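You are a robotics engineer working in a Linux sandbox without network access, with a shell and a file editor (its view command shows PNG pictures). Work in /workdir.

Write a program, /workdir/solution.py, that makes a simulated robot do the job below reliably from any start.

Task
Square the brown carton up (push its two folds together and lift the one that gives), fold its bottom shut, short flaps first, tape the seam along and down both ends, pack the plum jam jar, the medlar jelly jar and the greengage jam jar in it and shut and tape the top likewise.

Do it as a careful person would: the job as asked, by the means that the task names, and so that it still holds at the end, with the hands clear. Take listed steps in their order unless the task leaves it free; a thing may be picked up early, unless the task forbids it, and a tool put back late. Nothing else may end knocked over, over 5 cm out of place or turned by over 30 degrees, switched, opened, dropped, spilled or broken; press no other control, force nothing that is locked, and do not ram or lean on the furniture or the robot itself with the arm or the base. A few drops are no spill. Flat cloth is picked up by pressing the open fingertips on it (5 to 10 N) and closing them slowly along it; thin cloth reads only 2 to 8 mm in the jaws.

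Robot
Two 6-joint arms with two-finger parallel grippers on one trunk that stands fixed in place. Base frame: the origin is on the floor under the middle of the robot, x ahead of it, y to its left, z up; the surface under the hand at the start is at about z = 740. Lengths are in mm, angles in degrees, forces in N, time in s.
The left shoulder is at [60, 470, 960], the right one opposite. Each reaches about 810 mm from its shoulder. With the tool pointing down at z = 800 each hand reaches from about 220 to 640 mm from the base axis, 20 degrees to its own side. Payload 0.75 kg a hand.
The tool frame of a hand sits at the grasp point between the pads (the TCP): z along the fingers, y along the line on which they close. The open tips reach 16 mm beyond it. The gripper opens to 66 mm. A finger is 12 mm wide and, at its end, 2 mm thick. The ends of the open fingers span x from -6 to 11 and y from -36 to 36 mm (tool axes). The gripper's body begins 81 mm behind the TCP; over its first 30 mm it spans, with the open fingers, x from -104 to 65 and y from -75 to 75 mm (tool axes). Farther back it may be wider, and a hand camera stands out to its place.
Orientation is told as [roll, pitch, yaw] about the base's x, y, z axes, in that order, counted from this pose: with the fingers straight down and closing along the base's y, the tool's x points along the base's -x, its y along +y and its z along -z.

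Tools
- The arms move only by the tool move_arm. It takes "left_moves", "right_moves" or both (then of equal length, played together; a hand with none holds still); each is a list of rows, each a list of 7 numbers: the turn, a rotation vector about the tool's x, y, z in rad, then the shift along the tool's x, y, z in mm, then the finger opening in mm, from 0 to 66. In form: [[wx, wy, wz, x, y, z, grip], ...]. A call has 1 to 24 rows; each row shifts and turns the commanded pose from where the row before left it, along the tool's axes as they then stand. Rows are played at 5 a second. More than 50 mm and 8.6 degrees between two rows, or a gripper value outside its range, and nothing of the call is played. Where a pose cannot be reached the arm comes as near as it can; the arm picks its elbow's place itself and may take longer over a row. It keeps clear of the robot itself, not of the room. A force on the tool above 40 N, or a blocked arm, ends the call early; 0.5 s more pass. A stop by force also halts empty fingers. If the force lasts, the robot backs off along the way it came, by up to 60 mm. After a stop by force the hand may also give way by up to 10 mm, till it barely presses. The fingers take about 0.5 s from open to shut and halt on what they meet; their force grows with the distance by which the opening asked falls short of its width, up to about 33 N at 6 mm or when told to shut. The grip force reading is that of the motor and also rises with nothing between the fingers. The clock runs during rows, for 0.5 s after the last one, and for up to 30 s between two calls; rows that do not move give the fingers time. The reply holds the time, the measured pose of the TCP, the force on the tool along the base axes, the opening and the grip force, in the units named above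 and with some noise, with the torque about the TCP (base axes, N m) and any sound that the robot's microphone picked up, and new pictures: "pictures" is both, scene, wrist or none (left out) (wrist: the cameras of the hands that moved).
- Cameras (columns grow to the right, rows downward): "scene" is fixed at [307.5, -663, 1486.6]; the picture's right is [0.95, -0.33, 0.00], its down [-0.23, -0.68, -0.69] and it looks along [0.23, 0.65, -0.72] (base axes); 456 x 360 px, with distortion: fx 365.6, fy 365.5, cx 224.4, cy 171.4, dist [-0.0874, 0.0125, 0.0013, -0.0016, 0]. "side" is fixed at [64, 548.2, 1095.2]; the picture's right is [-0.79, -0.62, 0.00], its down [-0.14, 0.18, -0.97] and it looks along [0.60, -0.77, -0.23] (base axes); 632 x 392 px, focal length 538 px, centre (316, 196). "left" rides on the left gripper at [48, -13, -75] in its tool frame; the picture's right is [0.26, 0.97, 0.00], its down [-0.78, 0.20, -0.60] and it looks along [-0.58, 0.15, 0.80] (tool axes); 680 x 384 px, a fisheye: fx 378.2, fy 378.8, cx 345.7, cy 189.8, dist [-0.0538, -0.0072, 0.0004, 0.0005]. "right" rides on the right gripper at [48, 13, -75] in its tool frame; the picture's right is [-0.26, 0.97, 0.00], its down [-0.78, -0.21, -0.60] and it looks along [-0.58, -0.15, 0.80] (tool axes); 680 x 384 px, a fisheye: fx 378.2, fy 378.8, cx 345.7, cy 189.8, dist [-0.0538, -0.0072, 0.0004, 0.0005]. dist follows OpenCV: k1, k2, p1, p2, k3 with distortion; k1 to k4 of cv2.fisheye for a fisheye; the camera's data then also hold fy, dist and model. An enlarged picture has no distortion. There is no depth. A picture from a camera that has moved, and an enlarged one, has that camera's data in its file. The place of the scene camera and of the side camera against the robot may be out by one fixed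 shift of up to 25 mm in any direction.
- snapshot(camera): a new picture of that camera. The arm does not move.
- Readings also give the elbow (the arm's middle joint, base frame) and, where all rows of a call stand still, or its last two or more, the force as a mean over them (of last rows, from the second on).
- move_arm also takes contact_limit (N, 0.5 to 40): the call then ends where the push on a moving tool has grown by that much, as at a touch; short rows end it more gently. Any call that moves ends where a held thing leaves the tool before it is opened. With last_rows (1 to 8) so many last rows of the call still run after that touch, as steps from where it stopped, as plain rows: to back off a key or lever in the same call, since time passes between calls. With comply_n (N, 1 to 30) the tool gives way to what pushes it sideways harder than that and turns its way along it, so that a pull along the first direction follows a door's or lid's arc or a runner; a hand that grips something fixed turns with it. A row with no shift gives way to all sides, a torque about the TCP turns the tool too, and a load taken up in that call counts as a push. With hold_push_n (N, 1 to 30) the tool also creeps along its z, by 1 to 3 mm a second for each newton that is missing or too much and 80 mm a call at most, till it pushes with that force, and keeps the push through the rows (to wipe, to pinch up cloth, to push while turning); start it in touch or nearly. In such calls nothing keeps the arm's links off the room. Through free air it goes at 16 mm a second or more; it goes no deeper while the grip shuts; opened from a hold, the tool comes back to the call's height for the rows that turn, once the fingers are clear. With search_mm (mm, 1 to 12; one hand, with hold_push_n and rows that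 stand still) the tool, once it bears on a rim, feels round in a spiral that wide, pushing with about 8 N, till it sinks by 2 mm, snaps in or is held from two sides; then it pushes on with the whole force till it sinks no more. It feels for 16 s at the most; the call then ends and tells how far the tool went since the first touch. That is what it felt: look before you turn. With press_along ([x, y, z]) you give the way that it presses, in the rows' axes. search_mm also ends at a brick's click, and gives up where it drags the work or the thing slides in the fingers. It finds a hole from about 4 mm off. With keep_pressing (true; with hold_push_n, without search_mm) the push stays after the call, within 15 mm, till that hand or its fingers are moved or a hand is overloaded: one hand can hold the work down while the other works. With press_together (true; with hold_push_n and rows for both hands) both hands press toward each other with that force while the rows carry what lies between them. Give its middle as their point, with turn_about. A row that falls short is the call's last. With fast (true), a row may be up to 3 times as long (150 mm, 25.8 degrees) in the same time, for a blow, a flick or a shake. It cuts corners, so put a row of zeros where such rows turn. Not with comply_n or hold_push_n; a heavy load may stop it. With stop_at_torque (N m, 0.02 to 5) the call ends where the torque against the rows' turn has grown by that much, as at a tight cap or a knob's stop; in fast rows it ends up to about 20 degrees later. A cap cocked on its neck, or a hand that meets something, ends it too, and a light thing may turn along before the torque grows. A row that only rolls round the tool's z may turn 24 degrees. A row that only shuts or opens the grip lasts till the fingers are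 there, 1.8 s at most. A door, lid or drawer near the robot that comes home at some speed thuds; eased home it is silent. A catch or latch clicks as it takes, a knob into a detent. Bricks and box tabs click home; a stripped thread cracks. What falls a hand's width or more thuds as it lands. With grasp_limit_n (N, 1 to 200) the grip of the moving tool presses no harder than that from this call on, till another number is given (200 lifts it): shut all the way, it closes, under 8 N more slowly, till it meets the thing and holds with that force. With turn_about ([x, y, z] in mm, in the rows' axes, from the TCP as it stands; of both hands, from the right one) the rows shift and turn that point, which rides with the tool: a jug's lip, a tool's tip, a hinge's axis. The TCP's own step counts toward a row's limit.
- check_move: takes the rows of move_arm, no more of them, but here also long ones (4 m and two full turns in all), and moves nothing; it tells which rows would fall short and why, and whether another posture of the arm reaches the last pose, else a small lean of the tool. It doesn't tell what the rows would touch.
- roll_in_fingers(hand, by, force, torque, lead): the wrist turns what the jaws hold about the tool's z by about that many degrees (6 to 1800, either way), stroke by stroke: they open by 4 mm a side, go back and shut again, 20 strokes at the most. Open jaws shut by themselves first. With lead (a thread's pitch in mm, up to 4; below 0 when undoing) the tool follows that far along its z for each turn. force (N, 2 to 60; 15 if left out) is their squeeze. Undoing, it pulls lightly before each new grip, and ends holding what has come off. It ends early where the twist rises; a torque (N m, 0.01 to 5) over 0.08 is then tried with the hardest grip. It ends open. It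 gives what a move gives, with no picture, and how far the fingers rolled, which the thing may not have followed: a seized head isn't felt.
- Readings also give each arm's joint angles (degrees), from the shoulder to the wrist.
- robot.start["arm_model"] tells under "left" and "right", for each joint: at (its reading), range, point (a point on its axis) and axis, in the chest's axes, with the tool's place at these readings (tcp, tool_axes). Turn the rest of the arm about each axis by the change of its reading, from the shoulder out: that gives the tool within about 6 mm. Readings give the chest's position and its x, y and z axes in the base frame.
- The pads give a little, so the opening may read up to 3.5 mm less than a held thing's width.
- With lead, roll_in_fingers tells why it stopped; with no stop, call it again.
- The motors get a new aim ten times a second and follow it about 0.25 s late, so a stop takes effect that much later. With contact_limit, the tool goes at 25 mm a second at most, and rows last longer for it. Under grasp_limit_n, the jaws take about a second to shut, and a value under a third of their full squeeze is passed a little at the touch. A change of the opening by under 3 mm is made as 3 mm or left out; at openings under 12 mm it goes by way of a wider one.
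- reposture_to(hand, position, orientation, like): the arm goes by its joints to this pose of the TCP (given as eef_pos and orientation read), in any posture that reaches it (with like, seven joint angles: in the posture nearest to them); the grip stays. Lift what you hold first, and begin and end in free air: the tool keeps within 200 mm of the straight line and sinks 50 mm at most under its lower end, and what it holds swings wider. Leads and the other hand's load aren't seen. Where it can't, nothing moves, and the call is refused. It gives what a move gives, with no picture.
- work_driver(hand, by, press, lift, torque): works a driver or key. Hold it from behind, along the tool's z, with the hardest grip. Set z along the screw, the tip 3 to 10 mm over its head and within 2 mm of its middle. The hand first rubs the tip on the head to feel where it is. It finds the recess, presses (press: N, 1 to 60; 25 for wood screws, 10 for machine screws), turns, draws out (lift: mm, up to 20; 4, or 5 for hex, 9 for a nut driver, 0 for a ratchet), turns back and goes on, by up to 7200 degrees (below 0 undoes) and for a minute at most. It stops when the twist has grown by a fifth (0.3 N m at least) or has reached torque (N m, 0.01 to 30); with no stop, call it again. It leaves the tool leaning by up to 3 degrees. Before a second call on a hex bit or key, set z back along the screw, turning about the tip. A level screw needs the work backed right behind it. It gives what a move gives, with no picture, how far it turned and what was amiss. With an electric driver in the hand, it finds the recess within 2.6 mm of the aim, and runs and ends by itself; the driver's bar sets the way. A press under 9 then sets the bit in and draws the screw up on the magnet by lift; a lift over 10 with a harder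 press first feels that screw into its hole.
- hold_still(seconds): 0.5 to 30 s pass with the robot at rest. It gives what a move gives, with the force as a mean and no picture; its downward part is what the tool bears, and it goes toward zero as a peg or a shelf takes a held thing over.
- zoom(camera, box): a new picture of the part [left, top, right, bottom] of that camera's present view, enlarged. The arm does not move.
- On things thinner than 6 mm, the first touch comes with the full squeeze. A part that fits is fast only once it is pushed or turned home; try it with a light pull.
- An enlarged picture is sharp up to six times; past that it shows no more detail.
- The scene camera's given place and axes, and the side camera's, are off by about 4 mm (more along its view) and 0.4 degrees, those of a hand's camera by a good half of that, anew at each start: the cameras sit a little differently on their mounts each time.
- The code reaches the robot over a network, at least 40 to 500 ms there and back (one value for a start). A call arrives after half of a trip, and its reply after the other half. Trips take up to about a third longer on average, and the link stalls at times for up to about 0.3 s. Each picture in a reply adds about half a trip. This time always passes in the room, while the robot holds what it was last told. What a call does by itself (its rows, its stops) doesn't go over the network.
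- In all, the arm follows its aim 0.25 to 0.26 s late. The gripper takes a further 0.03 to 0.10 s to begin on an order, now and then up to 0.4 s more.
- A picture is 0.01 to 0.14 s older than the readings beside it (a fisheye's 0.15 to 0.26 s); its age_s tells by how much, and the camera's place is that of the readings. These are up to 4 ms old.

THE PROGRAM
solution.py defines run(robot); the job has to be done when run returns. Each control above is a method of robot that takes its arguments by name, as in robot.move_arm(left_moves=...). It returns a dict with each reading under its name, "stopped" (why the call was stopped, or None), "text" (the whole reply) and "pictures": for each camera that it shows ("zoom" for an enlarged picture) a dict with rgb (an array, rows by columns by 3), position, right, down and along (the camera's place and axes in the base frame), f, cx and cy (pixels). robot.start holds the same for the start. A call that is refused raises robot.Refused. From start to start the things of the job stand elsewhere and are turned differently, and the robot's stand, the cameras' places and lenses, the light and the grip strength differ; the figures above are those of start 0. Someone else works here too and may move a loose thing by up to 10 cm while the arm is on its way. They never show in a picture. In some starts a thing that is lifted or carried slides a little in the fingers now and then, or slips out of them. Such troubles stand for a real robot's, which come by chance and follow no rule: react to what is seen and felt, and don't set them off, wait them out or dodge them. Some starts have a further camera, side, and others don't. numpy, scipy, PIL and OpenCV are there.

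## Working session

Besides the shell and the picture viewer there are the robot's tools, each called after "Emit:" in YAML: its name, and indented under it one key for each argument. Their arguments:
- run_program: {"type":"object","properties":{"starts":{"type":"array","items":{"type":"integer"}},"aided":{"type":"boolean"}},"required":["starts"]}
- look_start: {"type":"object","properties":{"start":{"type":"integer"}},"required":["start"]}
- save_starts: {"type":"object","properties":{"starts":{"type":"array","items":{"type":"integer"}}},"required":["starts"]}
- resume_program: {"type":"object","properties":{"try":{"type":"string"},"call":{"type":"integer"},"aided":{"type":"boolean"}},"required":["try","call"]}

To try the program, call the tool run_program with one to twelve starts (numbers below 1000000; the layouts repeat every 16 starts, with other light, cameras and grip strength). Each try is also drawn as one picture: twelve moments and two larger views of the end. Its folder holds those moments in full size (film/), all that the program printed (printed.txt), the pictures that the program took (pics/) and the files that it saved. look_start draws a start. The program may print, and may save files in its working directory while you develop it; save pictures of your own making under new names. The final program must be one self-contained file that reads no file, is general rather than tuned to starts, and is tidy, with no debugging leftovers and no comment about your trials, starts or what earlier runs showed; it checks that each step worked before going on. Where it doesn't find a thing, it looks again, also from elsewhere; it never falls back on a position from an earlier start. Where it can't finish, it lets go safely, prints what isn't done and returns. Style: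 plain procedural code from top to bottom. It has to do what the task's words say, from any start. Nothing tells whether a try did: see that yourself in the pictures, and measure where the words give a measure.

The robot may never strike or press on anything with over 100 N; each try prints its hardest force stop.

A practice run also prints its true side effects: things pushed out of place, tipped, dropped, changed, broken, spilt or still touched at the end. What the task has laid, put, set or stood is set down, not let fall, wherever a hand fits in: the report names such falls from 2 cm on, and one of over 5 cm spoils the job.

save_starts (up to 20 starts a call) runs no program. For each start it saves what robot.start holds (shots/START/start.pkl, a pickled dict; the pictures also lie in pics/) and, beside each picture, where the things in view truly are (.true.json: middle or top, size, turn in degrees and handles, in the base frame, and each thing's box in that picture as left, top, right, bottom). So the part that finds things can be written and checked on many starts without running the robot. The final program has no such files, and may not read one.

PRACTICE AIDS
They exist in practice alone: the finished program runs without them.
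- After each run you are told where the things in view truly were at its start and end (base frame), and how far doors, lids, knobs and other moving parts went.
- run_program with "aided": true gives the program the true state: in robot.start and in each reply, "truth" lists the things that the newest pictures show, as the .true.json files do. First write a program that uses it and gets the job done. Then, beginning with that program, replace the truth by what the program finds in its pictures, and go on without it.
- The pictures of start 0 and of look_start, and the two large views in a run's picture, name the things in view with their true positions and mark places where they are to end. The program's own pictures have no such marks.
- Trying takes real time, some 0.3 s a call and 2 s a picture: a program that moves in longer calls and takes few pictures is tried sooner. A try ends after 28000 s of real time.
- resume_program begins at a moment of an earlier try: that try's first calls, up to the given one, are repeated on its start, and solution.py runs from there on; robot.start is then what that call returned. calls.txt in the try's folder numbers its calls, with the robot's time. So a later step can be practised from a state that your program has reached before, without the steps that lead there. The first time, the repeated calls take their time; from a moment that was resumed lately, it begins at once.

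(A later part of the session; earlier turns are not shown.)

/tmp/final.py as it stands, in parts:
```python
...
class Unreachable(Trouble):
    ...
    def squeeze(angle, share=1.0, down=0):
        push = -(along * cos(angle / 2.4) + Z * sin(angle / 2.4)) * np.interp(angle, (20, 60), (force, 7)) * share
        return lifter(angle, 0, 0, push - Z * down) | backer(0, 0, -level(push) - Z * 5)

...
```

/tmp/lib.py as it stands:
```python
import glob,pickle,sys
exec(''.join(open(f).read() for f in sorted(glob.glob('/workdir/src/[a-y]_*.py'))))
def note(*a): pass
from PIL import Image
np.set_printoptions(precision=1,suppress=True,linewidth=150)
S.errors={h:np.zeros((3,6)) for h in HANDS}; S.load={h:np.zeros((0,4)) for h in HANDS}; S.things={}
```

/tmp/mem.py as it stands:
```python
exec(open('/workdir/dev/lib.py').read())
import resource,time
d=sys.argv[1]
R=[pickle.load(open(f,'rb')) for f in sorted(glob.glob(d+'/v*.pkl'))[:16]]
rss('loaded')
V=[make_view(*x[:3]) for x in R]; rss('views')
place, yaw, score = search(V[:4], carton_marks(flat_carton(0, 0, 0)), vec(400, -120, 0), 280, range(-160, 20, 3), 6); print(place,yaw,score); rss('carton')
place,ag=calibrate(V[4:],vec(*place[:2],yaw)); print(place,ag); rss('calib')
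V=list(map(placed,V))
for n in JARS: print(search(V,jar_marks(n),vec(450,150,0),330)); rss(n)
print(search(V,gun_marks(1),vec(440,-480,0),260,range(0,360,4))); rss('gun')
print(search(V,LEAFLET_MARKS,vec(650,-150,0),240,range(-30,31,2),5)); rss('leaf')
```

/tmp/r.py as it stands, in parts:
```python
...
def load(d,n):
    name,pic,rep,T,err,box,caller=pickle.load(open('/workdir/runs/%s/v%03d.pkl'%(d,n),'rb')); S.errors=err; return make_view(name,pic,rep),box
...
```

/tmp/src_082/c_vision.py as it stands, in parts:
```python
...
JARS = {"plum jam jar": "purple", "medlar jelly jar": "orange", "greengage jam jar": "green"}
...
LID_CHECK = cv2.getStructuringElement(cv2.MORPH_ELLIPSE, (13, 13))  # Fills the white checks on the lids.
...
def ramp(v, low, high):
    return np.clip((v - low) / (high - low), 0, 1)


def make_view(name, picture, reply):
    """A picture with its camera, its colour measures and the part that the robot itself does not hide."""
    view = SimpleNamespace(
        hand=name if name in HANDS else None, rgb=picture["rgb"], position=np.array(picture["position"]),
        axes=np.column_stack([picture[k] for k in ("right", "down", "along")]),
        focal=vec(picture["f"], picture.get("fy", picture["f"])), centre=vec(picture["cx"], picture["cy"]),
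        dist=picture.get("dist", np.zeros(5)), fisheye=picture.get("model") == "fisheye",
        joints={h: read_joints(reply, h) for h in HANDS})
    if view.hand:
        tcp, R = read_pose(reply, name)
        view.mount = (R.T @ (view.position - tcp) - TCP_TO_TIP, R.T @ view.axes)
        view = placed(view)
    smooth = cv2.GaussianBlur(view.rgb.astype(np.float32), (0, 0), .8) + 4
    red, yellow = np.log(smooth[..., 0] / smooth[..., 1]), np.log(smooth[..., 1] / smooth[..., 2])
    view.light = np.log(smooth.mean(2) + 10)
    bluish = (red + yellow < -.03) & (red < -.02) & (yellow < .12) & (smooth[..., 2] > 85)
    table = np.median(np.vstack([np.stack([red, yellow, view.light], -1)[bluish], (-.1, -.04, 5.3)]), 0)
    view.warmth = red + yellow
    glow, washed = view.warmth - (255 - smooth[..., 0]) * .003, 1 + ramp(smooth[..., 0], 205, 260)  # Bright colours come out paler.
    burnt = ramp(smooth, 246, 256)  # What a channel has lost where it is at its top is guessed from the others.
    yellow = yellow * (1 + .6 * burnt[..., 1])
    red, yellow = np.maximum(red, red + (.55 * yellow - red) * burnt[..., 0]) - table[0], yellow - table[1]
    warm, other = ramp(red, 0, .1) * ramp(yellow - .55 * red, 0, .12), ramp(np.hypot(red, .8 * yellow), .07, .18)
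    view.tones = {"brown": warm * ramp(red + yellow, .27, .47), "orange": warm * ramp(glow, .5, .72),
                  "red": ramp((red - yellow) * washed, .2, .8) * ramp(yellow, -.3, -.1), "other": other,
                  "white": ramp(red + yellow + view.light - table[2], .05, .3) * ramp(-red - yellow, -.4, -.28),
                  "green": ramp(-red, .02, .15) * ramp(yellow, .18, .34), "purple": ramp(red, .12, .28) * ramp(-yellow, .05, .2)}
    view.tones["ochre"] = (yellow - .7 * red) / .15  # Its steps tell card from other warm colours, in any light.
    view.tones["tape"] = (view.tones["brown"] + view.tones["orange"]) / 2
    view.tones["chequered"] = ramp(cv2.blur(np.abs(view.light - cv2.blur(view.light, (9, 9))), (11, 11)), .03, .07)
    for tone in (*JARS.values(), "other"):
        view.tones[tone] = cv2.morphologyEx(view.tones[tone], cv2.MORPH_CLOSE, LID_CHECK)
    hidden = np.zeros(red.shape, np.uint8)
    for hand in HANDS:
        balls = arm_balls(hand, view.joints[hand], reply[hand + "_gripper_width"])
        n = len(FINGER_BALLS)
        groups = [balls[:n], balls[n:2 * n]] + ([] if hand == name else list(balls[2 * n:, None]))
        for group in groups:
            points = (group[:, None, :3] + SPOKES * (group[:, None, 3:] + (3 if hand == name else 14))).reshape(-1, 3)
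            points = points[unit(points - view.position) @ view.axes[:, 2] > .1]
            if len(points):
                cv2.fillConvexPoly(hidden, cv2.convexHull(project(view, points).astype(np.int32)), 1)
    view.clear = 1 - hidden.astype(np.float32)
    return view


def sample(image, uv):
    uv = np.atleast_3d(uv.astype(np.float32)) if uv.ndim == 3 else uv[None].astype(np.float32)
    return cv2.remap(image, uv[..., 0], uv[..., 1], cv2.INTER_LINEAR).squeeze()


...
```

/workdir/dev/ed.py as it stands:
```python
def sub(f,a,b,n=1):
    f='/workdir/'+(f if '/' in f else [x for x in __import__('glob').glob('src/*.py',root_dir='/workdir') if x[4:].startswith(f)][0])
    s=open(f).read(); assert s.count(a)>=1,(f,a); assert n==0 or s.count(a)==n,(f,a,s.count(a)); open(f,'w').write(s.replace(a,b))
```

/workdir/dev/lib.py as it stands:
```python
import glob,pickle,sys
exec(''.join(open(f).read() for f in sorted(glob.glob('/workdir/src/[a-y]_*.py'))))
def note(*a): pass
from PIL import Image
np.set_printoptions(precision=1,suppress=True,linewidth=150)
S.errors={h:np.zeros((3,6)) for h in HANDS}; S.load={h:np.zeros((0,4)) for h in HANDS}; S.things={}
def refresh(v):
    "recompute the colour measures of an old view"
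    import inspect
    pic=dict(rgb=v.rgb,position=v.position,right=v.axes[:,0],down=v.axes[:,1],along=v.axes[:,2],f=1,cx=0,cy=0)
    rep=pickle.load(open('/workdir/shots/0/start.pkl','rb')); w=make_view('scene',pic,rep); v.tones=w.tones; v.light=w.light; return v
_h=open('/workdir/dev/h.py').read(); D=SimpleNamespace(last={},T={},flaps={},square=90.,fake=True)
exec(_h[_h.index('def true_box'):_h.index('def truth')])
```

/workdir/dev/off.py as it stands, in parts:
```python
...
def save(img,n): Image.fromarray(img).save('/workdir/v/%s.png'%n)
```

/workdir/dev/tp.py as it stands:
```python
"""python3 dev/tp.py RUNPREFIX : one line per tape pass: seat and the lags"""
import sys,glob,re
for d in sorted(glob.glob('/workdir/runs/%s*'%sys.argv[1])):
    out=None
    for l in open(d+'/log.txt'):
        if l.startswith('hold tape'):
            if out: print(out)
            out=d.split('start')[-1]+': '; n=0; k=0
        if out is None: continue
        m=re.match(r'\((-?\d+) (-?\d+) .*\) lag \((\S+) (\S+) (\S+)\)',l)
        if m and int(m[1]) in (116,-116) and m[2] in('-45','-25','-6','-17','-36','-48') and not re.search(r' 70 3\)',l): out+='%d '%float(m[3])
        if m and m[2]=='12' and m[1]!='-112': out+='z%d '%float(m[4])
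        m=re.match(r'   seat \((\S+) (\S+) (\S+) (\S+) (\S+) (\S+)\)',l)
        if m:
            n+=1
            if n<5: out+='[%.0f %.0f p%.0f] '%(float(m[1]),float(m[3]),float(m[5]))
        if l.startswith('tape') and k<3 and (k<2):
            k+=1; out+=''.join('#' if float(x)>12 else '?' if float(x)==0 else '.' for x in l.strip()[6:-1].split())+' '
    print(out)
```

```bash
cd /workdir && cat src/h_tape.py; python3 dev/tp.py 082 | cut -c1-260
```

```text
# ---------------------------------------------------------------- the tape gun

GUN_WEIGHT, ROLLER, GUN_TAIL = 4.7, 12.0, 281.0
GUN_EASE = 17  # An easy grip lets the gun droop all the way.
GUN_BALLS = np.array([(-104 + u, 57 + v, 0, 40) for u in (-20, 20) for v in (-20, 20)] + [
    (0, 5, 14, 20), (0, 5, -12, 20), (-35, 20, 0, 28), (-150, 0, -18, 14)] + [(u, 32, 0, 19) for u in (-180, -215, -250, -280)], float)

# Taken from above, the gun droops in the fingers till its handle's tail rests under the gripper's body.
# In the gun's frame: the fingertips as they take it and as they hold it, and the point that it turns about.
GUN_TAKEN, GUN_HELD, GUN_PIVOT, DROOP = vec(-181, 32, -25), vec(-180, 33, -23), vec(-189, 32, -12), 45
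GUN_AXES = tool_axes(X * sin(DROOP) - Z * cos(DROOP), X).T
GUN_SWINGS = (0, -3, 3, -6, 6, -9, 9, -12, 12)  # Turns that may keep the wrist off its limit.
GUN_VEER = (5, -3)  # Makes up for how the gun's weight bends the hand, with the gun low and upright.
SQUINT = vec(1, 2, 2, 1, 0, 0)  # So much of the seat that the camera sees at first is put down to its mount.
ODD_SEATS = [vec(-4 - .6 * slide, 0, 2 + slide, 0, rise, 0) for slide in (0, 12, 24) for rise in (5, 20, 35)]


def gun_at(x, y, yaw, side=1):
    """The pose of the gun as it lies with its middle at a place, on its plate (side 1) or on its roll (side -1)."""
    axes = turn(Z * yaw) @ turn(X * 90 * (1 - side)) @ turn(Y * 2 * (1 - side))
    return vec(x, y, TABLE + 28.5 + 1.5 * side) - axes @ GUN_MIDDLE, axes


def put_gun(pose):
    S.gun, S.things["gun"] = pose, [(gun_middle(pose), pose[1], vec(154, 63, 29))]


def twist_of(axes, push):
    """How a press with the roller and the gun's own weight turn it in the soft pads, in tool axes."""
    torque = np.cross(axes @ S.point["right"], -push) + np.cross(axes @ S.load["right"][:, :3].mean(0), -Z * GUN_WEIGHT)
    twist = 18 * torque @ axes[:, 2] / 1000
    return turn(vec(0, .8 * max(twist - 4, 0), twist))


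def held_gun(x, twist):
    """The gun's pose in tool axes, if it is shifted and turned by x from its usual seat and twisted."""
    axes = twist @ turn(x[3:]) @ GUN_AXES
    return GUN_AXES @ (GUN_PIVOT - GUN_HELD) + x[:3] - axes @ GUN_PIVOT, axes


def seat_gun(x):
    S.seat, (roller, axes) = x, held_gun(x, np.eye(3))
    S.point["right"], S.load["right"], S.weight["right"] = roller, carried(GUN_BALLS, (roller, axes)), GUN_WEIGHT


def see_gun():
    """Finds in the right hand's own picture how the gun sits in its fingers."""
    view = look("right")
    view.clear[:] = 1
    p, R = where("right")
    twist = twist_of(R, S.push["right"])

    def fit(seat):
        def model(view, x):
            roller, axes = held_gun(seat + x, twist)
            return view, solids((p + R @ roller, R @ axes), GUN_PARTS)

        x, _, share = fit_outline([view], model, vec(3, 1.5, 3, 3.5, 3.5, 8), (24, 16, 10, 6, 4, 2.5, 1.5, 1.5))
        return seat + x, share

    seat, share = fit((S.seat + S.squint) * vec(1, 1, 1, 1, 1, 0))
    if share < .8:
        seat, share = max((seat, share + .08), *map(fit, ODD_SEATS), key=lambda found: found[1])
    note("   seat", seat, share, S.reply["right_grip_force"])  #D
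    if share > .6:
        seat_gun(seat - S.squint)
    if share <= .6 or abs(GUN_AXES[:, 2] @ S.seat[:3]) > 16:
        raise Trouble("the tape gun does not sit in the fingers as it should")


def roller_at(s, height, pitch, press=0, down=0):
    """The right hand's waypoint for the roller at s along the seam and at a height over the flaps.

    pitch is how steeply the gun points down; the roller presses along the seam and downward.
    """
    along, left = seam()
    nose, push = along * cos(pitch) - Z * sin(pitch), along * press - Z * down
    gun = np.column_stack([nose, np.cross(nose, left), -left])
    roller, axes = held_gun(S.seat, twist_of(gun @ GUN_AXES.T, push))
    R = gun @ axes.T
    spot = S.box.middle + along * s + Z * (HALF_HEIGHT + height) + left * np.interp(pitch, (25, 90), GUN_VEER)
    return goal("right", (spot - R @ roller, R), None, push)


def roll(*steps, pressing=None, times=1):
    """Rolls along steps of roller_at; then trims the orders, except in the direction of pressing."""
    glide(*[roller_at(*step) for step in steps], speed=4, spin=2.5)
    for _ in range(times if pressing is not None else 0):
        if correct("right", 2.5, .6, pressing) > 1.5 and times > 1:
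            glide(goal("right"), goal("right"))
    note(steps[-1], "lag", np.round(np.array([seam()[0], Z, -seam()[1]]) @ lag("right")))  #D
    roller_truth()  #D


def fit_gun(views, place, yaw, side=1):
    def model(view, x):
        return view, solids(gun_at(*vec(*place[:2], yaw) + x, side), GUN_FROM_ABOVE[side])

    x, _, share = fit_outline(views, model, vec(8, 8, 3), (16, 10, 6, 4, 2.5, 1.5))
    note("gun", vec(*place[:2], yaw) + x, x, share, D.last.get("red tape gun", {}).get("centre"), D.last.get("red tape gun", {}).get("yaw"))  #D
    return gun_at(*vec(*place[:2], yaw) + x, side), share


def gun_middle(pose):
    return pose[0] + pose[1] @ GUN_MIDDLE


def recheck_gun():
    """A last look from over the gun. Returns its pose as it shows from there."""
    seen, share = fit_gun([look("right")], gun_middle(S.gun), azimuth(S.gun[1][:, 0]), np.sign(S.gun[1][2, 2]))
    if (share < .5 or norm(gun_middle(seen) - gun_middle(S.gun)) > 14) and S.tries < 2:
        raise Trouble("the tape gun is not where it was")
    return seen if share > .5 else S.gun


def locate_gun():
    """Finds the gun where it was left, or else farther and farther round about."""
    def sought(side):
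        place, yaw, score = search(views, gun_marks(side), target, reach, range(0, 360, 4))
        pose, share = fit_gun(views, place, yaw, side)
        note("   score", score, side)  #D
        return pose, score + share

    views, thought = [], gun_middle(S.gun)
    for target, bearing, distance, reach in ((thought, 150, 320, 130), (thought, 200, 420, 200), (vec(290, -330, TABLE), -20, 430, 300),
                                             (vec(520, -480, TABLE), 200, 480, 400), (vec(500, -200, TABLE), -90, 480, 400)):
        with suppress(Unreachable):
            face("right", target, bearing, 72, distance)
        views.append(look("right"))
        pose, fit = max(map(sought, (1, -1)), key=lambda found: found[1])
        if fit > 1.45 - .08 * len(views):
            if S.gun_home is None or norm(gun_middle(pose) - thought) > 40 and not S.gun_astray:
                S.gun_home = pose
            put_gun(pose)
            return
    raise Trouble("the tape gun is not to be seen")


def gun_grasp(swing):
    return S.gun[0] + S.gun[1] @ GUN_TAKEN, S.gun[1] @ tool_axes(-Z, heading(swing))


def fetch_gun():
    swing, (_, q) = first_that_works(
        lambda swing: posture("right", [[moved(gun_grasp(swing), Z * 90), gun_grasp(swing)]], 44, but=["gun"], spare=4), GUN_SWINGS)
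    travel("right", q, 44)
    recheck_gun()
    pose = gun_grasp(swing)
    go("right", moved(pose, Z * 55))
    settle("right")
    go("right", pose, speed=10)
    settle("right")
    take_hold("right", "tape gun", GUN_EASE)
    del S.things["gun"]
    S.gun_astray, S.squint = True, np.zeros(6)
    S.weight["right"], S.load["right"] = GUN_WEIGHT / 2, NOWHERE
    go("right", moved(pose, Z * 200), speed=8)
    seat_gun(S.squint)
    grip("right", 0, grasp_limit_n=FULL_GRIP)
    see_gun()
    if S.seat[4] > 5:
        grip("right", 0, grasp_limit_n=GUN_EASE * .7)
        wait(1)
        grip("right", 0, grasp_limit_n=FULL_GRIP)
        see_gun()
    S.squint = np.clip(S.seat, -SQUINT, SQUINT)
    seat_gun(S.seat - S.squint)


def return_gun():
    """Sets the gun's nose down first and lowers its handle."""
    middle, (roller, axes) = gun_middle(S.gun_home), held_gun(S.seat * vec(1, 0, 1, 0, 1, 0), np.eye(3))
    held, hanging = -roller @ axes, DROOP - S.seat[4]

    def pose(swing, droop, height=0):
        axes, edge = turn(Z * swing) @ S.gun_home[1], vec(8, 0, -28)
        return (middle + axes @ (edge - GUN_MIDDLE + Z * height) + turn(axes[:, 1] * droop) @ axes @ (held - edge),
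                axes @ tool_axes(-Z, X))

    swing, (_, q) = first_that_works(
        lambda swing: posture("right", [[pose(swing, hanging, 50), pose(swing, 20), pose(swing, 0)]], 18, spare=4), GUN_SWINGS)
    travel("right", q, pace=.6)
    settle("right")
    go("right", pose(swing, hanging), speed=8)
    S.weight["right"] = GUN_WEIGHT / 2
    go("right", pose(swing, hanging * 2 / 3), pose(swing, hanging / 3), speed=8)
    S.weight["right"] = 0
    go("right", pose(swing, 0, -1), speed=8)
    settle("right")
    let_go("right", 44)
    shift("right", Z * 100)
    axes = turn(Z * swing) @ S.gun_home[1]
    put_gun((middle - axes @ GUN_MIDDLE, axes))


def tail_pose(gun, back, camera, lean=0, droop=0):
    """The fingertips round the handle, so far back from the roller, of a gun that is tipped up on its nose by droop."""
    nose, across = unit(level(gun[1][:, 0])), unit(level(gun[1][:, 1]))
    pivot = level(gun[0] + gun[1] @ vec(8, 32, 0)) + Z * TABLE + turn(np.cross(Z, nose) * droop) @ (Z * 22 - nose * back)
    axes = turn(np.cross(nose, Z) * (lean + droop * .6)) @ tool_axes(-Z, np.cross(across, Z) * camera)
    return pivot + axes[:, 2] * 13, axes


def carry_gun_home():
    """Lifts the gun by its handle till it hangs, and lays it down in its place. Held by the very tail, it can be turned over."""
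    def plan(choice):
        back, camera, lean, swing = choice
        side = 1 if back == GUN_TAIL else np.sign(S.gun[1][2, 2])
        home = gun_at(*gun_middle(S.gun_home)[:2], azimuth(S.gun_home[1][:, 0]) + swing, side)
        grasp = tail_pose(S.gun, back, camera, lean)
        out = level(grasp[0] - SHOULDER["right"])
        hang = level(SHOULDER["right"]) + unit(out) * np.clip(norm(out), 300, 440) + Z * (TABLE + back + 30), tail_pose(S.gun, back, camera)[1]
        down = [tail_pose(home, back, camera, 0, droop) for droop in range(90, -1, -10)]
        return (posture("right", [[moved(grasp, Z * 90), grasp, hang]], 50, but=["gun"], least=0, spare=4)[1], hang,
                posture("right", [[moved(down[0], Z * 35), *down]], 22, but=["gun"], least=0, spare=4)[1], down, home)

    rest("left")
    choices = [(back, camera, lean, swing) for back in (GUN_TAIL, 250, 220) for lean in (0, 20, -20, 40, -40)
               for camera in (1, -1) for swing in (0, 15, -15)]
    (back, camera, lean, _), (first, hang, second, down, home) = first_that_works(plan, choices)
    travel("right", first, 50)
    grasp = tail_pose(recheck_gun(), back, camera, lean)
    go("right", moved(grasp, Z * 50))
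    settle("right")
    go("right", grasp, speed=10)
    settle("right")
    take_hold("right", "tape gun", GUN_EASE)
    del S.things["gun"]
    S.weight["right"], S.load["right"] = GUN_WEIGHT, NOWHERE
    go("right", moved(grasp, Z * 100), hang, speed=10)
    truth("hang"); note(D.T.get("red tape gun"), width("right"))  #D
    S.load["right"] = np.array([(0, 0, back - up, radius) for up, radius in ((200, 25), (126, 75), (50, 45))], float)
    travel("right", second, pace=.5)
    settle("right")
    truth("hang"); note(D.T.get("red tape gun"), width("right"))  #D
    go("right", down[0], speed=6)
    S.weight["right"] = 0
    go("right", *down[1:], speed=10)
    settle("right")
    let_go("right", 50)
    shift("right", Z * 100)
    put_gun(home)


def stow_gun():
    """Sees to it that the gun lies where it was found."""
    for _ in range(4):
        locate_gun()
        if norm(gun_middle(S.gun) - gun_middle(S.gun_home)) < 35 and norm(turn_of(S.gun[1] @ S.gun_home[1].T)) < 22:
            S.gun_astray = False
            return
        carry_gun_home()
    raise Trouble("the tape gun does not lie in its place")


def lift_left():
    slacken("left")
    p, R = aimed("left")
    glide(goal("left", (p + Z * 8, R), None, STILL), goal("left", (p + Z * 50 - R[:, 2] * 25, R)))


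def hold_long_flaps():
    """The left fingertips press both long flaps shut near the robot's end of the seam."""
    along, left = seam()
    spot = S.box.middle + Z * HALF_HEIGHT - along * 55
    choices = [leaning(-along, 35, camera) for camera in (along, -along)]
    number, q = posture("left", [[(spot + Z * z, axes) for z in (80, 0)] for axes in choices], but=["carton"])
    travel("left", q, 46)
    recheck("left")
    go("left", (spot + Z * 48, choices[number]))
    settle("left")
    glide(*[goal("left", (spot + Z * z, choices[number]), opening, -Z * push)
            for z, opening, push in ((22, 46, 10), (10, 34, 14), (1, 24, 17))], speed=4)
    settle("left", most=5)
    truth("held")  #D
    S.maybe = flap_shapes()[:1]
    set_flaps(90, along, -along, left, -left)


def hold_carton():
    """The left fingertips press the carton on the table, beside the seam."""
    along, left = seam()
    pose = S.box.middle + Z * HALF_HEIGHT + along * 30 + left * 50, leaning(Y, 40, -Y)
    travel("left", posture("left", [[moved(pose, Z * 60), pose]], 0, but=["carton"])[1], 0)
    go("left", moved(pose, Z * 8))
    glide(goal("left", pose, None, -Z * 16), speed=3)


def lay_tape():
    """Rolls up the far wall, along the seam and down the near wall, and tips the gun to cut."""
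    along, wall = seam()[0], LENGTH / 2 + CARD + ROLLER
    way = [(135, 0, 90), (wall, -45, 90), (wall, 12, 90), (-92, 12, 84), (-wall, 12, 30), (-wall, -48, 32), (-wall - 8, -48, 70)]
    travel("right", posture("right", [[roller_at(*step)["right"][0] for step in way]], 18, but=["carton"])[1], pace=.6)
    see_gun()
    hold_long_flaps()
    roll((wall + 9, -45, 90), pressing=STILL, times=2)
    roll((wall, -45, 90, -1), (wall, -45, 90, -5), pressing=along, times=2)
    roll((wall, -25, 90, -5, -1), pressing=along)
    roll((wall, -6, 90, -3, -1.5), pressing=along)
    slacken("right")
    roll((113, 3, 90, -2.5, -1.5), (106, 10, 90, -2.5, -1.5), (101, 13, 90, -2.5, -1), (92, 13, 90, -2))
    see_gun()
    roll((89, 14, 90, -2), pressing=STILL)
    roll((88, ROLLER, 90, -1.5, 7), pressing=Z)
    see_gun()
    roll((8, ROLLER, 90, -1.5, 7), pressing=Z)
    lift_left()
    hold_carton()
    roll((-45, ROLLER, 88, -1.5, 7), pressing=Z)
    roll((-92, ROLLER, 84, -1.5, 7), pressing=Z)
    roll((-92, ROLLER, 80, -1.5, 4), (-91, ROLLER, 64, -1.5, 3), pressing=Z)
    see_gun()
    roll((-92, ROLLER, 45, -2, 2.5), pressing=Z)
    see_gun()
    slacken("right")
    roll((-102, 12, 38, -2.5), (-112, 12, 30, -2.5))
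    for height in (-20, -27, -34):
        roll((-120, 4, 25, -1, 1), (-120, height, 25, 0, 1))
        see_gun()
        roll((-wall, height, 25, 5), pressing=along, times=2)
        if lag("right") @ along < 12:
            break
        slacken("right")
        roll((-100, 14, 25), (-122, 14, 25))
    else:
        raise Trouble("the roller does not stay on the near wall")
    see_gun()
    roll((-wall, -17, 25, 6), pressing=along, times=2)
    for height, pitch in ((-25, 25), (-36, 26), (-48, 29)):
        roll((-wall, height, pitch, 5.5, 1), pressing=along)
        see_gun()
    roll(*[(-wall - max(0, 24.5 * sin(pitch) - 11.5 * cos(pitch) - ROLLER), -48, pitch, 3) for pitch in (40, 52, 60, 70)])
    slacken("right")
    roll((-150, -48, 70), (-150, 30, 60))
    lift_left()


def tape_shows(hand, points, bearings, elevation):
    """Whether the carton is warmer in colour at all the points than to both sides of them."""
    left, taped = seam()[1], np.zeros(len(points), bool)
    for bearing in bearings:
        face(hand, points[~taped][:7].mean(0), bearing, elevation, 270)
        view = look(hand)
        uv = project(view, points + vec(-42, -10, 10, 42)[:, None, None] * left)
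        warmth, clear = sample(view.warmth, uv), sample(view.clear, uv).min(0) > .99
        contrast = warmth[1:3].min(0) - warmth[::3].max(0)
        note("tape", np.round(contrast * 100 * clear))  #D
        taped |= clear & (contrast > .12)
        if taped.all():
            return True
    return False


def is_taped():
    along = seam()[0]
    top, down = S.box.middle + Z * HALF_HEIGHT, row(-Z * 10, -Z * 38, 8)
    bearing, end = azimuth(along), along * (LENGTH / 2 + CARD)
    rest("right")
    so_far = (tape_shows("left", top - end + down, bearing + vec(150, 175), 40)
              and tape_shows("left", top + row(-along * 90, along * 90, 13), bearing + vec(160, 160, 115, 90), 75))
    rest("left")
    return so_far and tape_shows("right", top + end + down, bearing + vec(-40, -15), 50)


def tape_seam():
    stow_gun()
    stand_at(work_place(), WORK_BEARING, upper_end(S.box))
    if not (S.tries and is_taped()):
        fetch_gun()
        lay_tape()
        return_gun()
        survey()
        if not is_taped():
            raise Trouble("the tape does not cover the seam and both ends")
    along, left = seam()
    set_flaps(90, along, -along, left, -left)
139: [-1 -1 p-0] [0 -2 p-1] 0 1 1 [3 -0 p1] z-2 [3 -1 p2] z0 z-1 z-5 z-5 z-6 -2 2 -4 -7 ######## ##########??? 
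139: [-2 -2 p-0] [-0 -2 p-1] 0 3 2 [2 -1 p1] z-5 [2 -2 p2] z-2 z-3 z-6 z-3 z-4 0 4 -1 -3 ######## ##########??? 
139: [-2 -2 p-0] [-1 -2 p-0] 2 3 1 [2 -1 p2] z-4 [1 -2 p3] z-1 z-1 z-4 z1 z0 3 6 1 -3 ######## ############. 
139: [-2 -2 p-0] [-1 -3 p1] 4 4 2 [2 -1 p2] z-3 [2 -2 p2] z-4 z-4 z-10 z0 z-3 5 10 2 1 ######## ##########??? 
15: [-2 -1 p-1] [0 -2 p0] 3 4 4 [2 -2 p2] z0 [1 -1 p3] z2 z1 z0 z-3 z0 -2 0 -3 -5 ######## ##########??? 
15: [-3 0 p-3] [-1 0 p-1] 4 3 4 [0 1 p-1] z-1 [1 1 p1] z3 z3 z-3 z-4 z-4 0 3 -1 -3 ######## ##########??? 
201: [-2 -2 p-1] [-0 -2 p-1] 6 7 6 [2 -3 p0] z-1 [1 -2 p0] z1 z1 z0 z-3 z-5 -3 0 -3 -4 ######## ############# 
201: [-2 -1 p-1] [-1 -2 p0] 4 6 5 [1 -2 p1] z0 [1 -3 p2] z1 z1 z-1 z1 z2 -1 2 -2 -2 ######## ##########??? 
None
205: [-1 -0 p-2] [-1 0 p-2] 6 8 5 [1 1 p-0] z4 [1 1 p1] z5 z4 z3 z-3 z-5 -4 -1 -7 -8 ######## ##########??? 
205: [-1 -3 p-1] [-0 -2 p-1] 6 9 10 [2 -1 p2] z-3 [2 -2 p2] z-1 z-1 z-3 z-3 z-1 2 5 2 1 ######## ##########??? 
205: [-1 -3 p-0] [2 0 p-0] 6 7 7 [4 3 p-0] z-2 [4 1 p3] z5 z3 z3 z-3 z-1 -2 -5 20 15 ######## ##########??? 
207: [-3 -0 p-3] [-4 -1 p-3] 4 7 4 [-1 -0 p-3] z3 [-1 0 p-1] z2 z1 z2 z-4 z-3 0 5 2 -1 ######## ##########??? 
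207: [-2 -1 p-2] [-2 -2 p-2] 3 5 5 [-0 -1 p-1] z0 [-0 -1 p0] z0 z-1 z0 z-5 z-1 0 3 0 -2 ######## ##########??? 
207: [0 -2 p-1] [-0 -2 p0] 8 10 8 [1 -2 p1] z0 [1 -2 p2] z3 z3 z3 z-3 z-3 -3 2 -2 -3 ######## ##########??? 
209: [-2 -1 p-2] [-1 -1 p1] 4 5 4 [2 -0 p2] z-1 [1 -1 p3] z1 z1 z-4 z-4 z-4 0 3 -2 -6 ######## ##########??? 
209: [-1 -2 p-1] [-0 -3 p-1] 3 3 3 [2 -2 p0] z0 [2 -3 p2] z2 z2 z2 z-3 z-1 1 4 0 -2 ######## ##########??? 
210: [-0 -3 p-1] [-2 0 p-2] 2 2 0 [0 1 p-2] z-1 [0 1 p-1] z-1 z-1 z-1 z-4 z-2 1 4 0 -3 ######## ############# 
210: [-2 -2 p-2] [-3 -2 p-2] 2 4 4 [-0 -1 p-1] z-2 [-0 -1 p-0] z-2 z-2 z-5 z-1 z-2 8 12 8 6 ######## ##########??? 
212: [-4 -2 p-2] [-4 -0 p-2] 5 6 5 [-2 -0 p-2] z0 [-2 -0 p-1] z0 z-1 z-3 z-2 z-1 -1 5 1 0 
212: ######## ##########??? 
212: [-4 -2 p-2] [-4 4 p-5] 9 11 9 [-2 5 p-4] z1 [-2 6 p-4] z0 z-1 z-6 z0 z1 6 9 7 4 ######## ##########??? 
6: [-7 0 p-4] [-5 0 p-4] 5 7 5 [-3 1 p-4] z2 [-3 1 p-4] z2 z2 z2 z-1 z0 -3 2 -1 -5 ######## ############# 
6: [-4 0 p-3] [-2 0 p-2] 4 6 4 [-0 1 p-2] z1 [-0 2 p-1] z1 z0 z-2 z-1 z0 -1 5 1 -3 ######## ##########??? 
```

```bash
cd /workdir && python3 - <<'E'
exec(open('/workdir/dev/ed.py').read())
sub('c_','''    view.light = np.log(smooth.mean(2) + 10)
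''','''    light = np.log(smooth.mean(2) + 10)
''')
sub('c_','''np.stack([red, yellow, view.light], -1)''','''np.stack([red, yellow, light], -1)''')
sub('c_','''    view.warmth = red + yellow
    glow, washed = view.warmth - (255''','''    view.light, view.warmth = thousandths(light), thousandths(red + yellow)
    glow, washed = red + yellow - (255''')
s=open('/workdir/src/c_vision.py').read()
a=s.index('    view.tones = {"brown"'); b=s.index('    hidden = np.zeros(red.shape')
s=s[:a]+'''    tones = {"brown": warm * ramp(red + yellow, .27, .47), "orange": warm * ramp(glow, .5, .72),
             "red": ramp((red - yellow) * washed, .2, .8) * ramp(yellow, -.3, -.1), "other": other,
             "white": ramp(red + yellow + light - table[2], .05, .3) * ramp(-red - yellow, -.4, -.28),
             "green": ramp(-red, .02, .15) * ramp(yellow, .18, .34), "purple": ramp(red, .12, .28) * ramp(-yellow, .05, .2)}
    tones["ochre"] = (yellow - .7 * red) / .15  # Its steps tell card from other warm colours, in any light.
    tones["tape"] = (tones["brown"] + tones["orange"]) / 2
    tones["chequered"] = ramp(cv2.blur(np.abs(light - cv2.blur(light, (9, 9))), (11, 11)), .03, .07)
    for tone in (*JARS.values(), "other"):
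        tones[tone] = cv2.morphologyEx(tones[tone], cv2.MORPH_CLOSE, LID_CHECK)
    view.tones = {tone: thousandths(image) for tone, image in tones.items()}
'''+s[b:]
open('/workdir/src/c_vision.py','w').write(s)
sub('c_','''    view.clear = 1 - hidden.astype(np.float32)
''','''    view.clear = thousandths(1.0 - hidden)
''')
sub('c_','''def make_view(name''','''def thousandths(image):
    """The compact form in which a view keeps its measures; sample reads it."""
    return np.round(np.clip(image, -30, 30) * 1000).astype(np.int16)


def make_view(name''')
sub('c_','''cv2.INTER_LINEAR).squeeze()
''','''cv2.INTER_LINEAR).squeeze() / np.float32(1000)
''')
sub('h_','''    view.clear[:] = 1
''','''    view.clear[:] = thousandths(1)
''')
E
python3 /tmp/mem.py runs/082_start204; grep -n "sample(" src/*.py | cut -c1-170
for s in 139 205 207; do echo == $s; grep -n "^tape\|TROUBLE\|^CK" runs/082_start$s/log.txt | cut -c1-150; done
```

```text
loaded 108 MB peak 108 now 0.6 s
views 287 MB peak 281 now 1.8 s
[ 466. -186.    0.] -100 0.75093055
carton 287 MB peak 282 now 2.0 s
[ 468.5 -185.2  -98.2] 6
calib 287 MB peak 285 now 6.8 s
(array([482.,  82.,   0.]), 0, np.float32(0.8221421))
plum jam jar 287 MB peak 285 now 7.4 s
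(array([366., 202.,   0.]), 0, np.float32(0.76329076))
medlar jelly jar 287 MB peak 285 now 8.1 s
(array([558., 122.,   0.]), 0, np.float32(0.8083733))
greengage jam jar 287 MB peak 285 now 8.7 s
(array([ 496., -452.,    0.]), 28, np.float32(0.83553624))
gun 287 MB peak 285 now 9.4 s
(array([680., -15.,   0.]), -18, np.float32(0.89520884))
leaf 287 MB peak 285 now 9.8 s
src/c_vision.py:191:def sample(image, uv):
src/c_vision.py:254:        seen = sample(view.clear, uv) * (first_hit(view.position, points, [DECK], -12) > 1)
src/c_vision.py:256:        total, weight = total + seen * (2 * sample(view.tones[tone], uv) - 1), weight + seen
src/c_vision.py:356:        return sum(sample(image, grid + k * normal[:, None, ::-1] * [1, -1]) for k in (-3, 0, 3)) / 3
src/d_start.py:62:    found = [sample(v.light, project(v, slots))[sample(v.clear, project(v, slots)) > .99] for v in views]
src/g_jars.py:55:    light = sample(view.light, project(view, middle + near * JAR_HEIGHT / 2 + disc))
src/h_tape.py:347:        warmth, clear = sample(view.warmth, uv), sample(view.clear, uv).min(0) > .99
== 139
3:CK 1 t 132.6
10:CK 2 t 249.5
22:CK 3 t 483.3
45:CK 4 t 576.0
51:CK 5 t 631.9
63:CK 6 t 769.4
107:tape (114 116 113 114 110 111 113 106)
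108:tape (85 87 87 85 85 82 82 82 80 80 0 0 -0)
109:tape (-0 -0 -0 -0 0 0 0 0 91 96 93 96 -1)
110:tape (-0 -0 0 -0 0 0 0 59 64 72 83 88 -2)
111:tape (-0 -0 -0 -0 -0 -0 6 25 43 61 64 78 0)
112:TROUBLE tape_seam the tape does not cover the seam and both ends t 1039.9
119:tape (117 118 113 115 112 113 114 109)
120:tape (86 90 88 83 87 83 78 83 80 81 0 0 -0)
121:tape (-0 -0 -0 -0 0 0 0 0 91 96 92 96 1)
122:tape (-0 -0 0 -0 0 0 0 57 66 72 82 90 -0)
123:tape (-0 -0 -0 -0 -0 -0 6 28 48 61 71 77 -2)
163:tape (114 114 116 110 114 111 113 111)
164:tape (84 85 87 87 84 80 81 80 81 80 0 0 -0)
165:tape (-0 -0 -0 -0 0 0 0 0 92 94 93 88 90)
166:tape (50 48 47 49 48 46 42 43)
167:CK 7 t 1367.3
172:CK 8 t 1374.6
192:CK 9 t 1652.8
209:CK 10 t 1875.5
254:tape (115 114 104 111 111 115 111 111)
255:tape (94 90 92 90 86 84 82 76 78 81 82 86 -1)
256:tape (0 0 -0 0 51 70 78 86 92 92 92 94 -1)
257:tape (0 0 -0 -0 -5 15 37 54 61 66 76 86 1)
258:tape (0 0 -0 -53 -43 -26 -6 14 33 53 64 69 -2)
259:TROUBLE tape_seam the tape does not cover the seam and both ends t 2142.7
266:tape (119 114 118 116 115 115 113 111)
267:tape (91 88 89 89 87 89 83 83 84 83 0 0 -0)
268:tape (-0 -0 -0 -0 0 0 0 0 87 87 87 88 -1)
269:tape (-0 -0 -0 -0 -0 0 0 52 59 68 77 86 -1)
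270:tape (-0 -0 -0 -0 -0 -25 -6 14 33 50 58 70 -4)
310:tape (113 113 113 116 121 117 115 116)
311:tape (93 89 87 88 88 86 84 81 83 82 0 0 -0)
312:tape (-0 -0 -0 -0 0 0 0 0 85 86 89 89 88)
313:tape (57 50 52 49 52 50 54 50)
314:CK 11 t 2473.8
319:CK 12 t 2480.5
== 205
3:CK 1 t 114.0
10:CK 2 t 209.1
30:CK 3 t 496.3
53:CK 4 t 577.9
59:CK 5 t 627.1
71:CK 6 t 749.6
114:tape (104 104 105 104 106 108 112 54)
115:tape (78 76 76 75 71 69 68 70 71 72 0 0 -0)
116:tape (-0 -0 -0 -0 0 0 0 0 77 78 75 76 74)
117:tape (47 46 42 46 45 45 47 40)
118:CK 7 t 980.2
123:CK 8 t 987.3
143:CK 9 t 1229.4
160:CK 10 t 1432.4
203:tape (99 97 97 94 95 95 98 97)
204:tape (76 77 79 77 74 73 73 73 73 75 0 0 -0)
205:tape (-0 -0 -0 -0 -0 0 0 0 73 75 73 73 74)
206:tape (-4 -4 -0 -1 1 -4 -1 14)
207:tape (-3 -3 -6 0 -0 1 -2 7)
208:TROUBLE tape_seam the tape does not cover the seam and both ends t 1669.0
215:tape (104 99 96 98 97 96 101 99)
216:tape (78 80 78 78 75 74 73 74 74 79 0 0 -0)
217:tape (-0 -0 -0 -0 -0 0 0 0 74 75 74 73 74)
218:tape (-1 2 -3 0 2 -3 0 4)
219:tape (2 -1 1 -3 -4 -3 -4 3)
258:tape (99 100 97 96 95 97 97 95)
259:tape (77 79 79 77 76 74 74 74 73 75 0 0 -0)
260:tape (-0 -0 -0 -0 -0 0 0 0 74 74 73 74 76)
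261:tape (42 44 40 43 33 41 39 42)
262:CK 11 t 1960.0
267:CK 12 t 1965.9
== 207
3:CK 1 t 145.2
7:TROUBLE park_jars the fingers have missed the jar t 167.6
17:CK 2 t 298.6
25:CK 3 t 493.5
48:CK 4 t 584.9
54:CK 5 t 644.3
66:CK 6 t 788.4
109:tape (95 97 94 97 100 100 98 100)
110:tape (80 84 83 79 78 77 74 76 77 80 0 0 -0)
111:tape (-0 -0 -0 -0 0 0 0 0 82 81 79 76 78)
112:tape (-4 -1 -0 35 46 47 44 39)
113:tape (-0 -1 -1 31 53 48 51 50)
114:TROUBLE tape_seam the tape does not cover the seam and both ends t 1052.8
121:tape (99 96 98 99 104 101 101 100)
122:tape (83 83 82 79 78 77 78 78 80 80 0 0 -0)
123:tape (-0 -0 -0 -0 0 0 0 0 80 81 78 78 80)
124:tape (-3 -2 -2 13 44 40 45 43)
125:tape (-1 0 1 28 53 53 52 56)
164:tape (97 98 96 97 98 100 97 99)
165:tape (79 80 80 79 78 76 75 77 77 79 0 0 -0)
166:tape (-0 -0 -0 -0 0 0 0 0 82 80 77 77 77)
167:tape (30 31 31 27 30 30 32 32)
168:CK 7 t 1386.5
173:CK 8 t 1394.2
193:CK 9 t 1683.5
210:CK 10 t 1902.8
254:tape (98 98 93 101 99 99 97 101)
255:tape (85 85 84 83 80 80 80 78 81 80 0 0 -0)
256:tape (-0 -0 -0 -0 -0 -0 0 84 81 81 80 79 80)
257:tape (44 47 45 44 41 40 40 37)
258:CK 11 t 2163.2
263:CK 12 t 2170.4
```

```bash
cd /workdir; cat dev/yt.py dev/tp.py dev/vm.py; for r in "139 72 84" "139 124 140" "205 168 182" "205 78 92" "207 74 88"; do set -- $r; echo == $1; sed -n "$2,$3p" runs/082_start$1/log.txt | cut -c1-150; done
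```

```text
OFF=vec(5,-1.5,0)
def roller_truth():
    if D.fake or not D.dense or (aimed('right')[0]-S.box.middle)@seam()[0]<-30: return
    D.T={t['name']:t for t in S.robot.snapshot(camera='scene')['truth']}
    if 'red tape gun' not in D.T: D.T.update({t['name']:t for t in S.robot.snapshot(camera='right')['truth']})
    t=D.T.get('red tape gun'); b=true_box(D.T)
    if not t or not b: return
    c,h=np.array(t['centre']),np.array(t['handles'][0]); p,R=where('right'); O0,G0=held_gun(S.seat,twist_of(R,S.push['right'])); O0=p+R@O0; G0=R@G0
    def f(x):
        G=turn(x)@G0; return np.r_[(G@vec(93.4,17,0)-(c-h)),np.degrees(np.arccos(G[2,2]))-t['tilt'],x*.02]
    G=turn(least_squares(f,np.zeros(3)).x)@G0; r=c-G@vec(-138.5,50.5,-1)
    a=unit(level(b.axes[:,0])); a=a*np.sign(a@heading(-20)); B=np.array([a,Z,np.cross(a,Z)]); u,v,w=(B@G).T
    note('   TRUE roller',np.round(B@(r-b.middle-Z*49.75)),'e',np.degrees(np.arctan2(-u[1],u[0])),'axis',np.degrees(w[:2]),'model err',np.round(B@(O0-S.box.middle-r+b.middle)),'box',np.round(B@(b.middle-S.box.middle)),wrap(azimuth(a)-azimuth(seam()[0])))
def fake_hooks():
    global see_gun
    see_gun=lambda:1
    if STATE:
        global locate_gun, fit_gun
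        def locate_gun(): S.gun_home=S.gun_home or S.gun
        def fit_gun(v,p,y,*a): return S.gun,1
        global take_hold
        def take_hold(h,t,*a): S.held[h]=t
        global width
        def width(h): return 50
"""python3 dev/tp.py RUNPREFIX : one line per tape pass: seat and the lags"""
import sys,glob,re
for d in sorted(glob.glob('/workdir/runs/%s*'%sys.argv[1])):
    out=None
    for l in open(d+'/log.txt'):
        if l.startswith('hold tape'):
            if out: print(out)
            out=d.split('start')[-1]+': '; n=0; k=0
        if out is None: continue
        m=re.match(r'\((-?\d+) (-?\d+) .*\) lag \((\S+) (\S+) (\S+)\)',l)
        if m and int(m[1]) in (116,-116) and m[2] in('-45','-25','-6','-17','-36','-48') and not re.search(r' 70 3\)',l): out+='%d '%float(m[3])
        if m and m[2]=='12' and m[1]!='-112': out+='z%d '%float(m[4])
        m=re.match(r'   seat \((\S+) (\S+) (\S+) (\S+) (\S+) (\S+)\)',l)
        if m:
            n+=1
            if n<5: out+='[%.0f %.0f p%.0f] '%(float(m[1]),float(m[3]),float(m[5]))
        if l.startswith('tape') and k<3 and (k<2):
            k+=1; out+=''.join('#' if float(x)>12 else '?' if float(x)==0 else '.' for x in l.strip()[6:-1].split())+' '
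    print(out)
"""python3 dev/vm.py RUN caller cols scale [first last] : montage of saved views by caller -> v/a.png"""
import sys,glob,pickle,numpy as np
from PIL import Image
d,who,cols,sc=sys.argv[1],sys.argv[2],int(sys.argv[3]),float(sys.argv[4]); ims=[]
exec(open('/workdir/dev/lib.py').read())
for f in sorted(glob.glob('/workdir/runs/%s/v*.pkl'%d)):
    x=pickle.load(open(f,'rb'))
    if x[-1] in who.split(',') or f[-7:-4] in who.split(','): ims.append(x[1]['rgb']); print(f[-8:],x[0],x[2]['time_s'],end='; ')
if len(sys.argv)>5: ims=ims[int(sys.argv[5]):int(sys.argv[6])]
w,h=int(680*sc),int(384*sc); M=Image.new('RGB',(w*cols,h*((len(ims)+cols-1)//cols)))
for i,im in enumerate(ims): M.paste(Image.fromarray(im).resize((w,h),Image.LANCZOS),(i%cols*w,i//cols*h))
M.save('/workdir/v/a.png')
== 139
recheck hold_long_flaps 0.92 3.5
held C (363 -115 859) yaw -22 up (-0 0 -57) sq 92 lb:90 fb:90 bb:90 rb:90 L (-3 -1 3) (-5 9 20) 26 R (1 2 4) (2 1 -5) 22
(124 -45 90) lag (0 -1 -1)
(116 -45 90 -5) lag (0 0 -0)
(116 -25 90 -5 -1) lag (1 -2 -1)
(116 -6 90 -3 -1.5) lag (1 3 -0)
(92 13 90 -2) lag (-6 1 -4)
   seat (2.9 -0.33 -0.44 -1.6 0.98 -2.8) 0.88 22
(89 14 90 -2) lag (-7 -4 -4)
(88 12 90 -1.5 7) lag (-3 -2 -0)
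   seat (2.7 -0.48 -1.2 -1.9 1.9 -0.31) 0.87 22
(8 12 90 -1.5 7) lag (3 -0 3)
(-45 12 88 -1.5 7) lag (1 -1 -0)
== 139
gun (506 -583 -7.1) (-0.82 -1.1 -0.36) 1 (504 -584 769) -7
hold tape gun 22 (-1 -0.9 -0.78)
   seat (-1.7 -0.25 -2 -0.76 -0.1 -0.42) 0.89 22
   seat (-0.39 -0.94 -1.5 0.42 -0.74 -0.05) 0.88 22
recheck hold_long_flaps 0.98 3.4
held C (362 -116 859) yaw -22 up (-0 0 -57) sq 92 lb:90 fb:90 bb:90 rb:90 L (-6 -2 2) (-4 -2 20) 25 R (2 3 4) (2 1 -3) 22
(124 -45 90) lag (-0 -2 -0)
(116 -45 90 -5) lag (0 2 -0)
(116 -25 90 -5 -1) lag (3 2 -1)
(116 -6 90 -3 -1.5) lag (2 0 -1)
(92 13 90 -2) lag (-6 -2 -4)
   seat (2.2 -0.24 -0.74 -0.95 1 -3.5) 0.86 22
(89 14 90 -2) lag (-7 -6 -5)
(88 12 90 -1.5 7) lag (-0 -5 1)
   seat (2.1 -0.5 -2 -1.8 1.8 -0.51) 0.87 22
(8 12 90 -1.5 7) lag (3 -2 1)
(-45 12 88 -1.5 7) lag (1 -3 -0)
== 205
   seat (-0.24 -1.7 -1.9 0.49 -1.3 0.89) 0.83 33
recheck hold_long_flaps 0.98 3.2
held C (363 -110 790) yaw 151 up (-0 0 57) sq 87 lb:90 lt:90 fb:90 ft:90 bb:90 bt:90 rb:90 rt:90 L (-1 -0 3) (-6 11 25) 24 R (2 -1 2) (2 1 -6) 22
(124 -45 90) lag (-0 -1 0)
(116 -45 90 -5) lag (6 2 0)
(116 -25 90 -5 -1) lag (9 -4 1)
(116 -6 90 -3 -1.5) lag (10 -0 -1)
(92 13 90 -2) lag (-5 0 -3)
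   seat (2 -0.82 -0.83 -1.6 1.5 -2.7) 0.82 33
(89 14 90 -2) lag (-5 -5 -2)
(88 12 90 -1.5 7) lag (-2 -3 -1)
   seat (2.2 -1.2 -1.9 -1.4 2 -0.97) 0.84 33
(8 12 90 -1.5 7) lag (3 -1 2)
(-45 12 88 -1.5 7) lag (-0 -1 -0)
(-92 12 84 -1.5 7) lag (-3 -3 2)
== 205
   seat (-1.4 -2.1 -0.1 -0.87 -2.2 0.01) 0.89 32
   seat (-1.1 -2.3 0.45 1.9 -1.7 2.5) 0.86 32
recheck hold_long_flaps 1 3.1
held C (350 -110 859) yaw -24 up (-0 -0 -57) sq 88 lb:90 fb:90 bb:90 rb:90 L (-1 1 4) (-2 -2 27) 25 R (2 1 3) (-2 -2 -5) 22
(124 -45 90) lag (1 -1 -1)
(116 -45 90 -5) lag (6 3 1)
(116 -25 90 -5 -1) lag (8 -1 0)
(116 -6 90 -3 -1.5) lag (5 -0 -2)
(92 13 90 -2) lag (-5 0 -3)
   seat (1.4 -0.96 1 -1.5 -0.41 5) 0.87 32
(89 14 90 -2) lag (-7 0 -4)
(88 12 90 -1.5 7) lag (-5 4 -2)
   seat (0.89 -0.62 1.1 -2.3 1.1 1.7) 0.88 32
(8 12 90 -1.5 7) lag (8 5 2)
(-45 12 88 -1.5 7) lag (3 4 1)
== 207
   seat (-4 -1.6 -1.2 -0.27 -2.9 0.48) 0.88 33
recheck hold_long_flaps 0.94 5.3
held C (346 -116 859) yaw -25 up (-0 0 -57) sq 92 lb:90 fb:90 bb:90 rb:90 L (1 -0 5) (-1 -4 29) 25 R (-0 2 10) (-0 1 -3) 22
(124 -45 90) lag (-0 -1 -1)
(116 -45 90 -5) lag (4 2 0)
(116 -25 90 -5 -1) lag (7 0 0)
(116 -6 90 -3 -1.5) lag (4 -2 -1)
(92 13 90 -2) lag (-7 0 -5)
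   seat (-1.4 -1.2 -0.45 -0.48 -3 4.5) 0.83 34
(89 14 90 -2) lag (-9 -1 -6)
(88 12 90 -1.5 7) lag (-5 3 -2)
   seat (-0.99 -1.7 0.22 -1.3 -1.3 1.4) 0.87 32
(8 12 90 -1.5 7) lag (6 2 2)
(-45 12 88 -1.5 7) lag (2 1 2)
(-92 12 84 -1.5 7) lag (2 2 -1)
```

```bash
cd /workdir && python3 - <<'E'
import glob,pickle
from PIL import Image
ims=[]
for s,idx in ((139,[2,4]),(205,[7,8]),(207,[3,4])):
    V=[x for x in (pickle.load(open(f,'rb')) for f in sorted(glob.glob('runs/082_start%d/v*.pkl'%s))) if x[-1]=='tape_shows']
    ims+=[V[i][1]['rgb'] for i in idx]
M=Image.new('RGB',(1360,384*3))
for i,im in enumerate(ims): M.paste(Image.fromarray(im),(i%2*680,i//2*384))
M.save('v/a.png')
E
```

```text
(no output)
```

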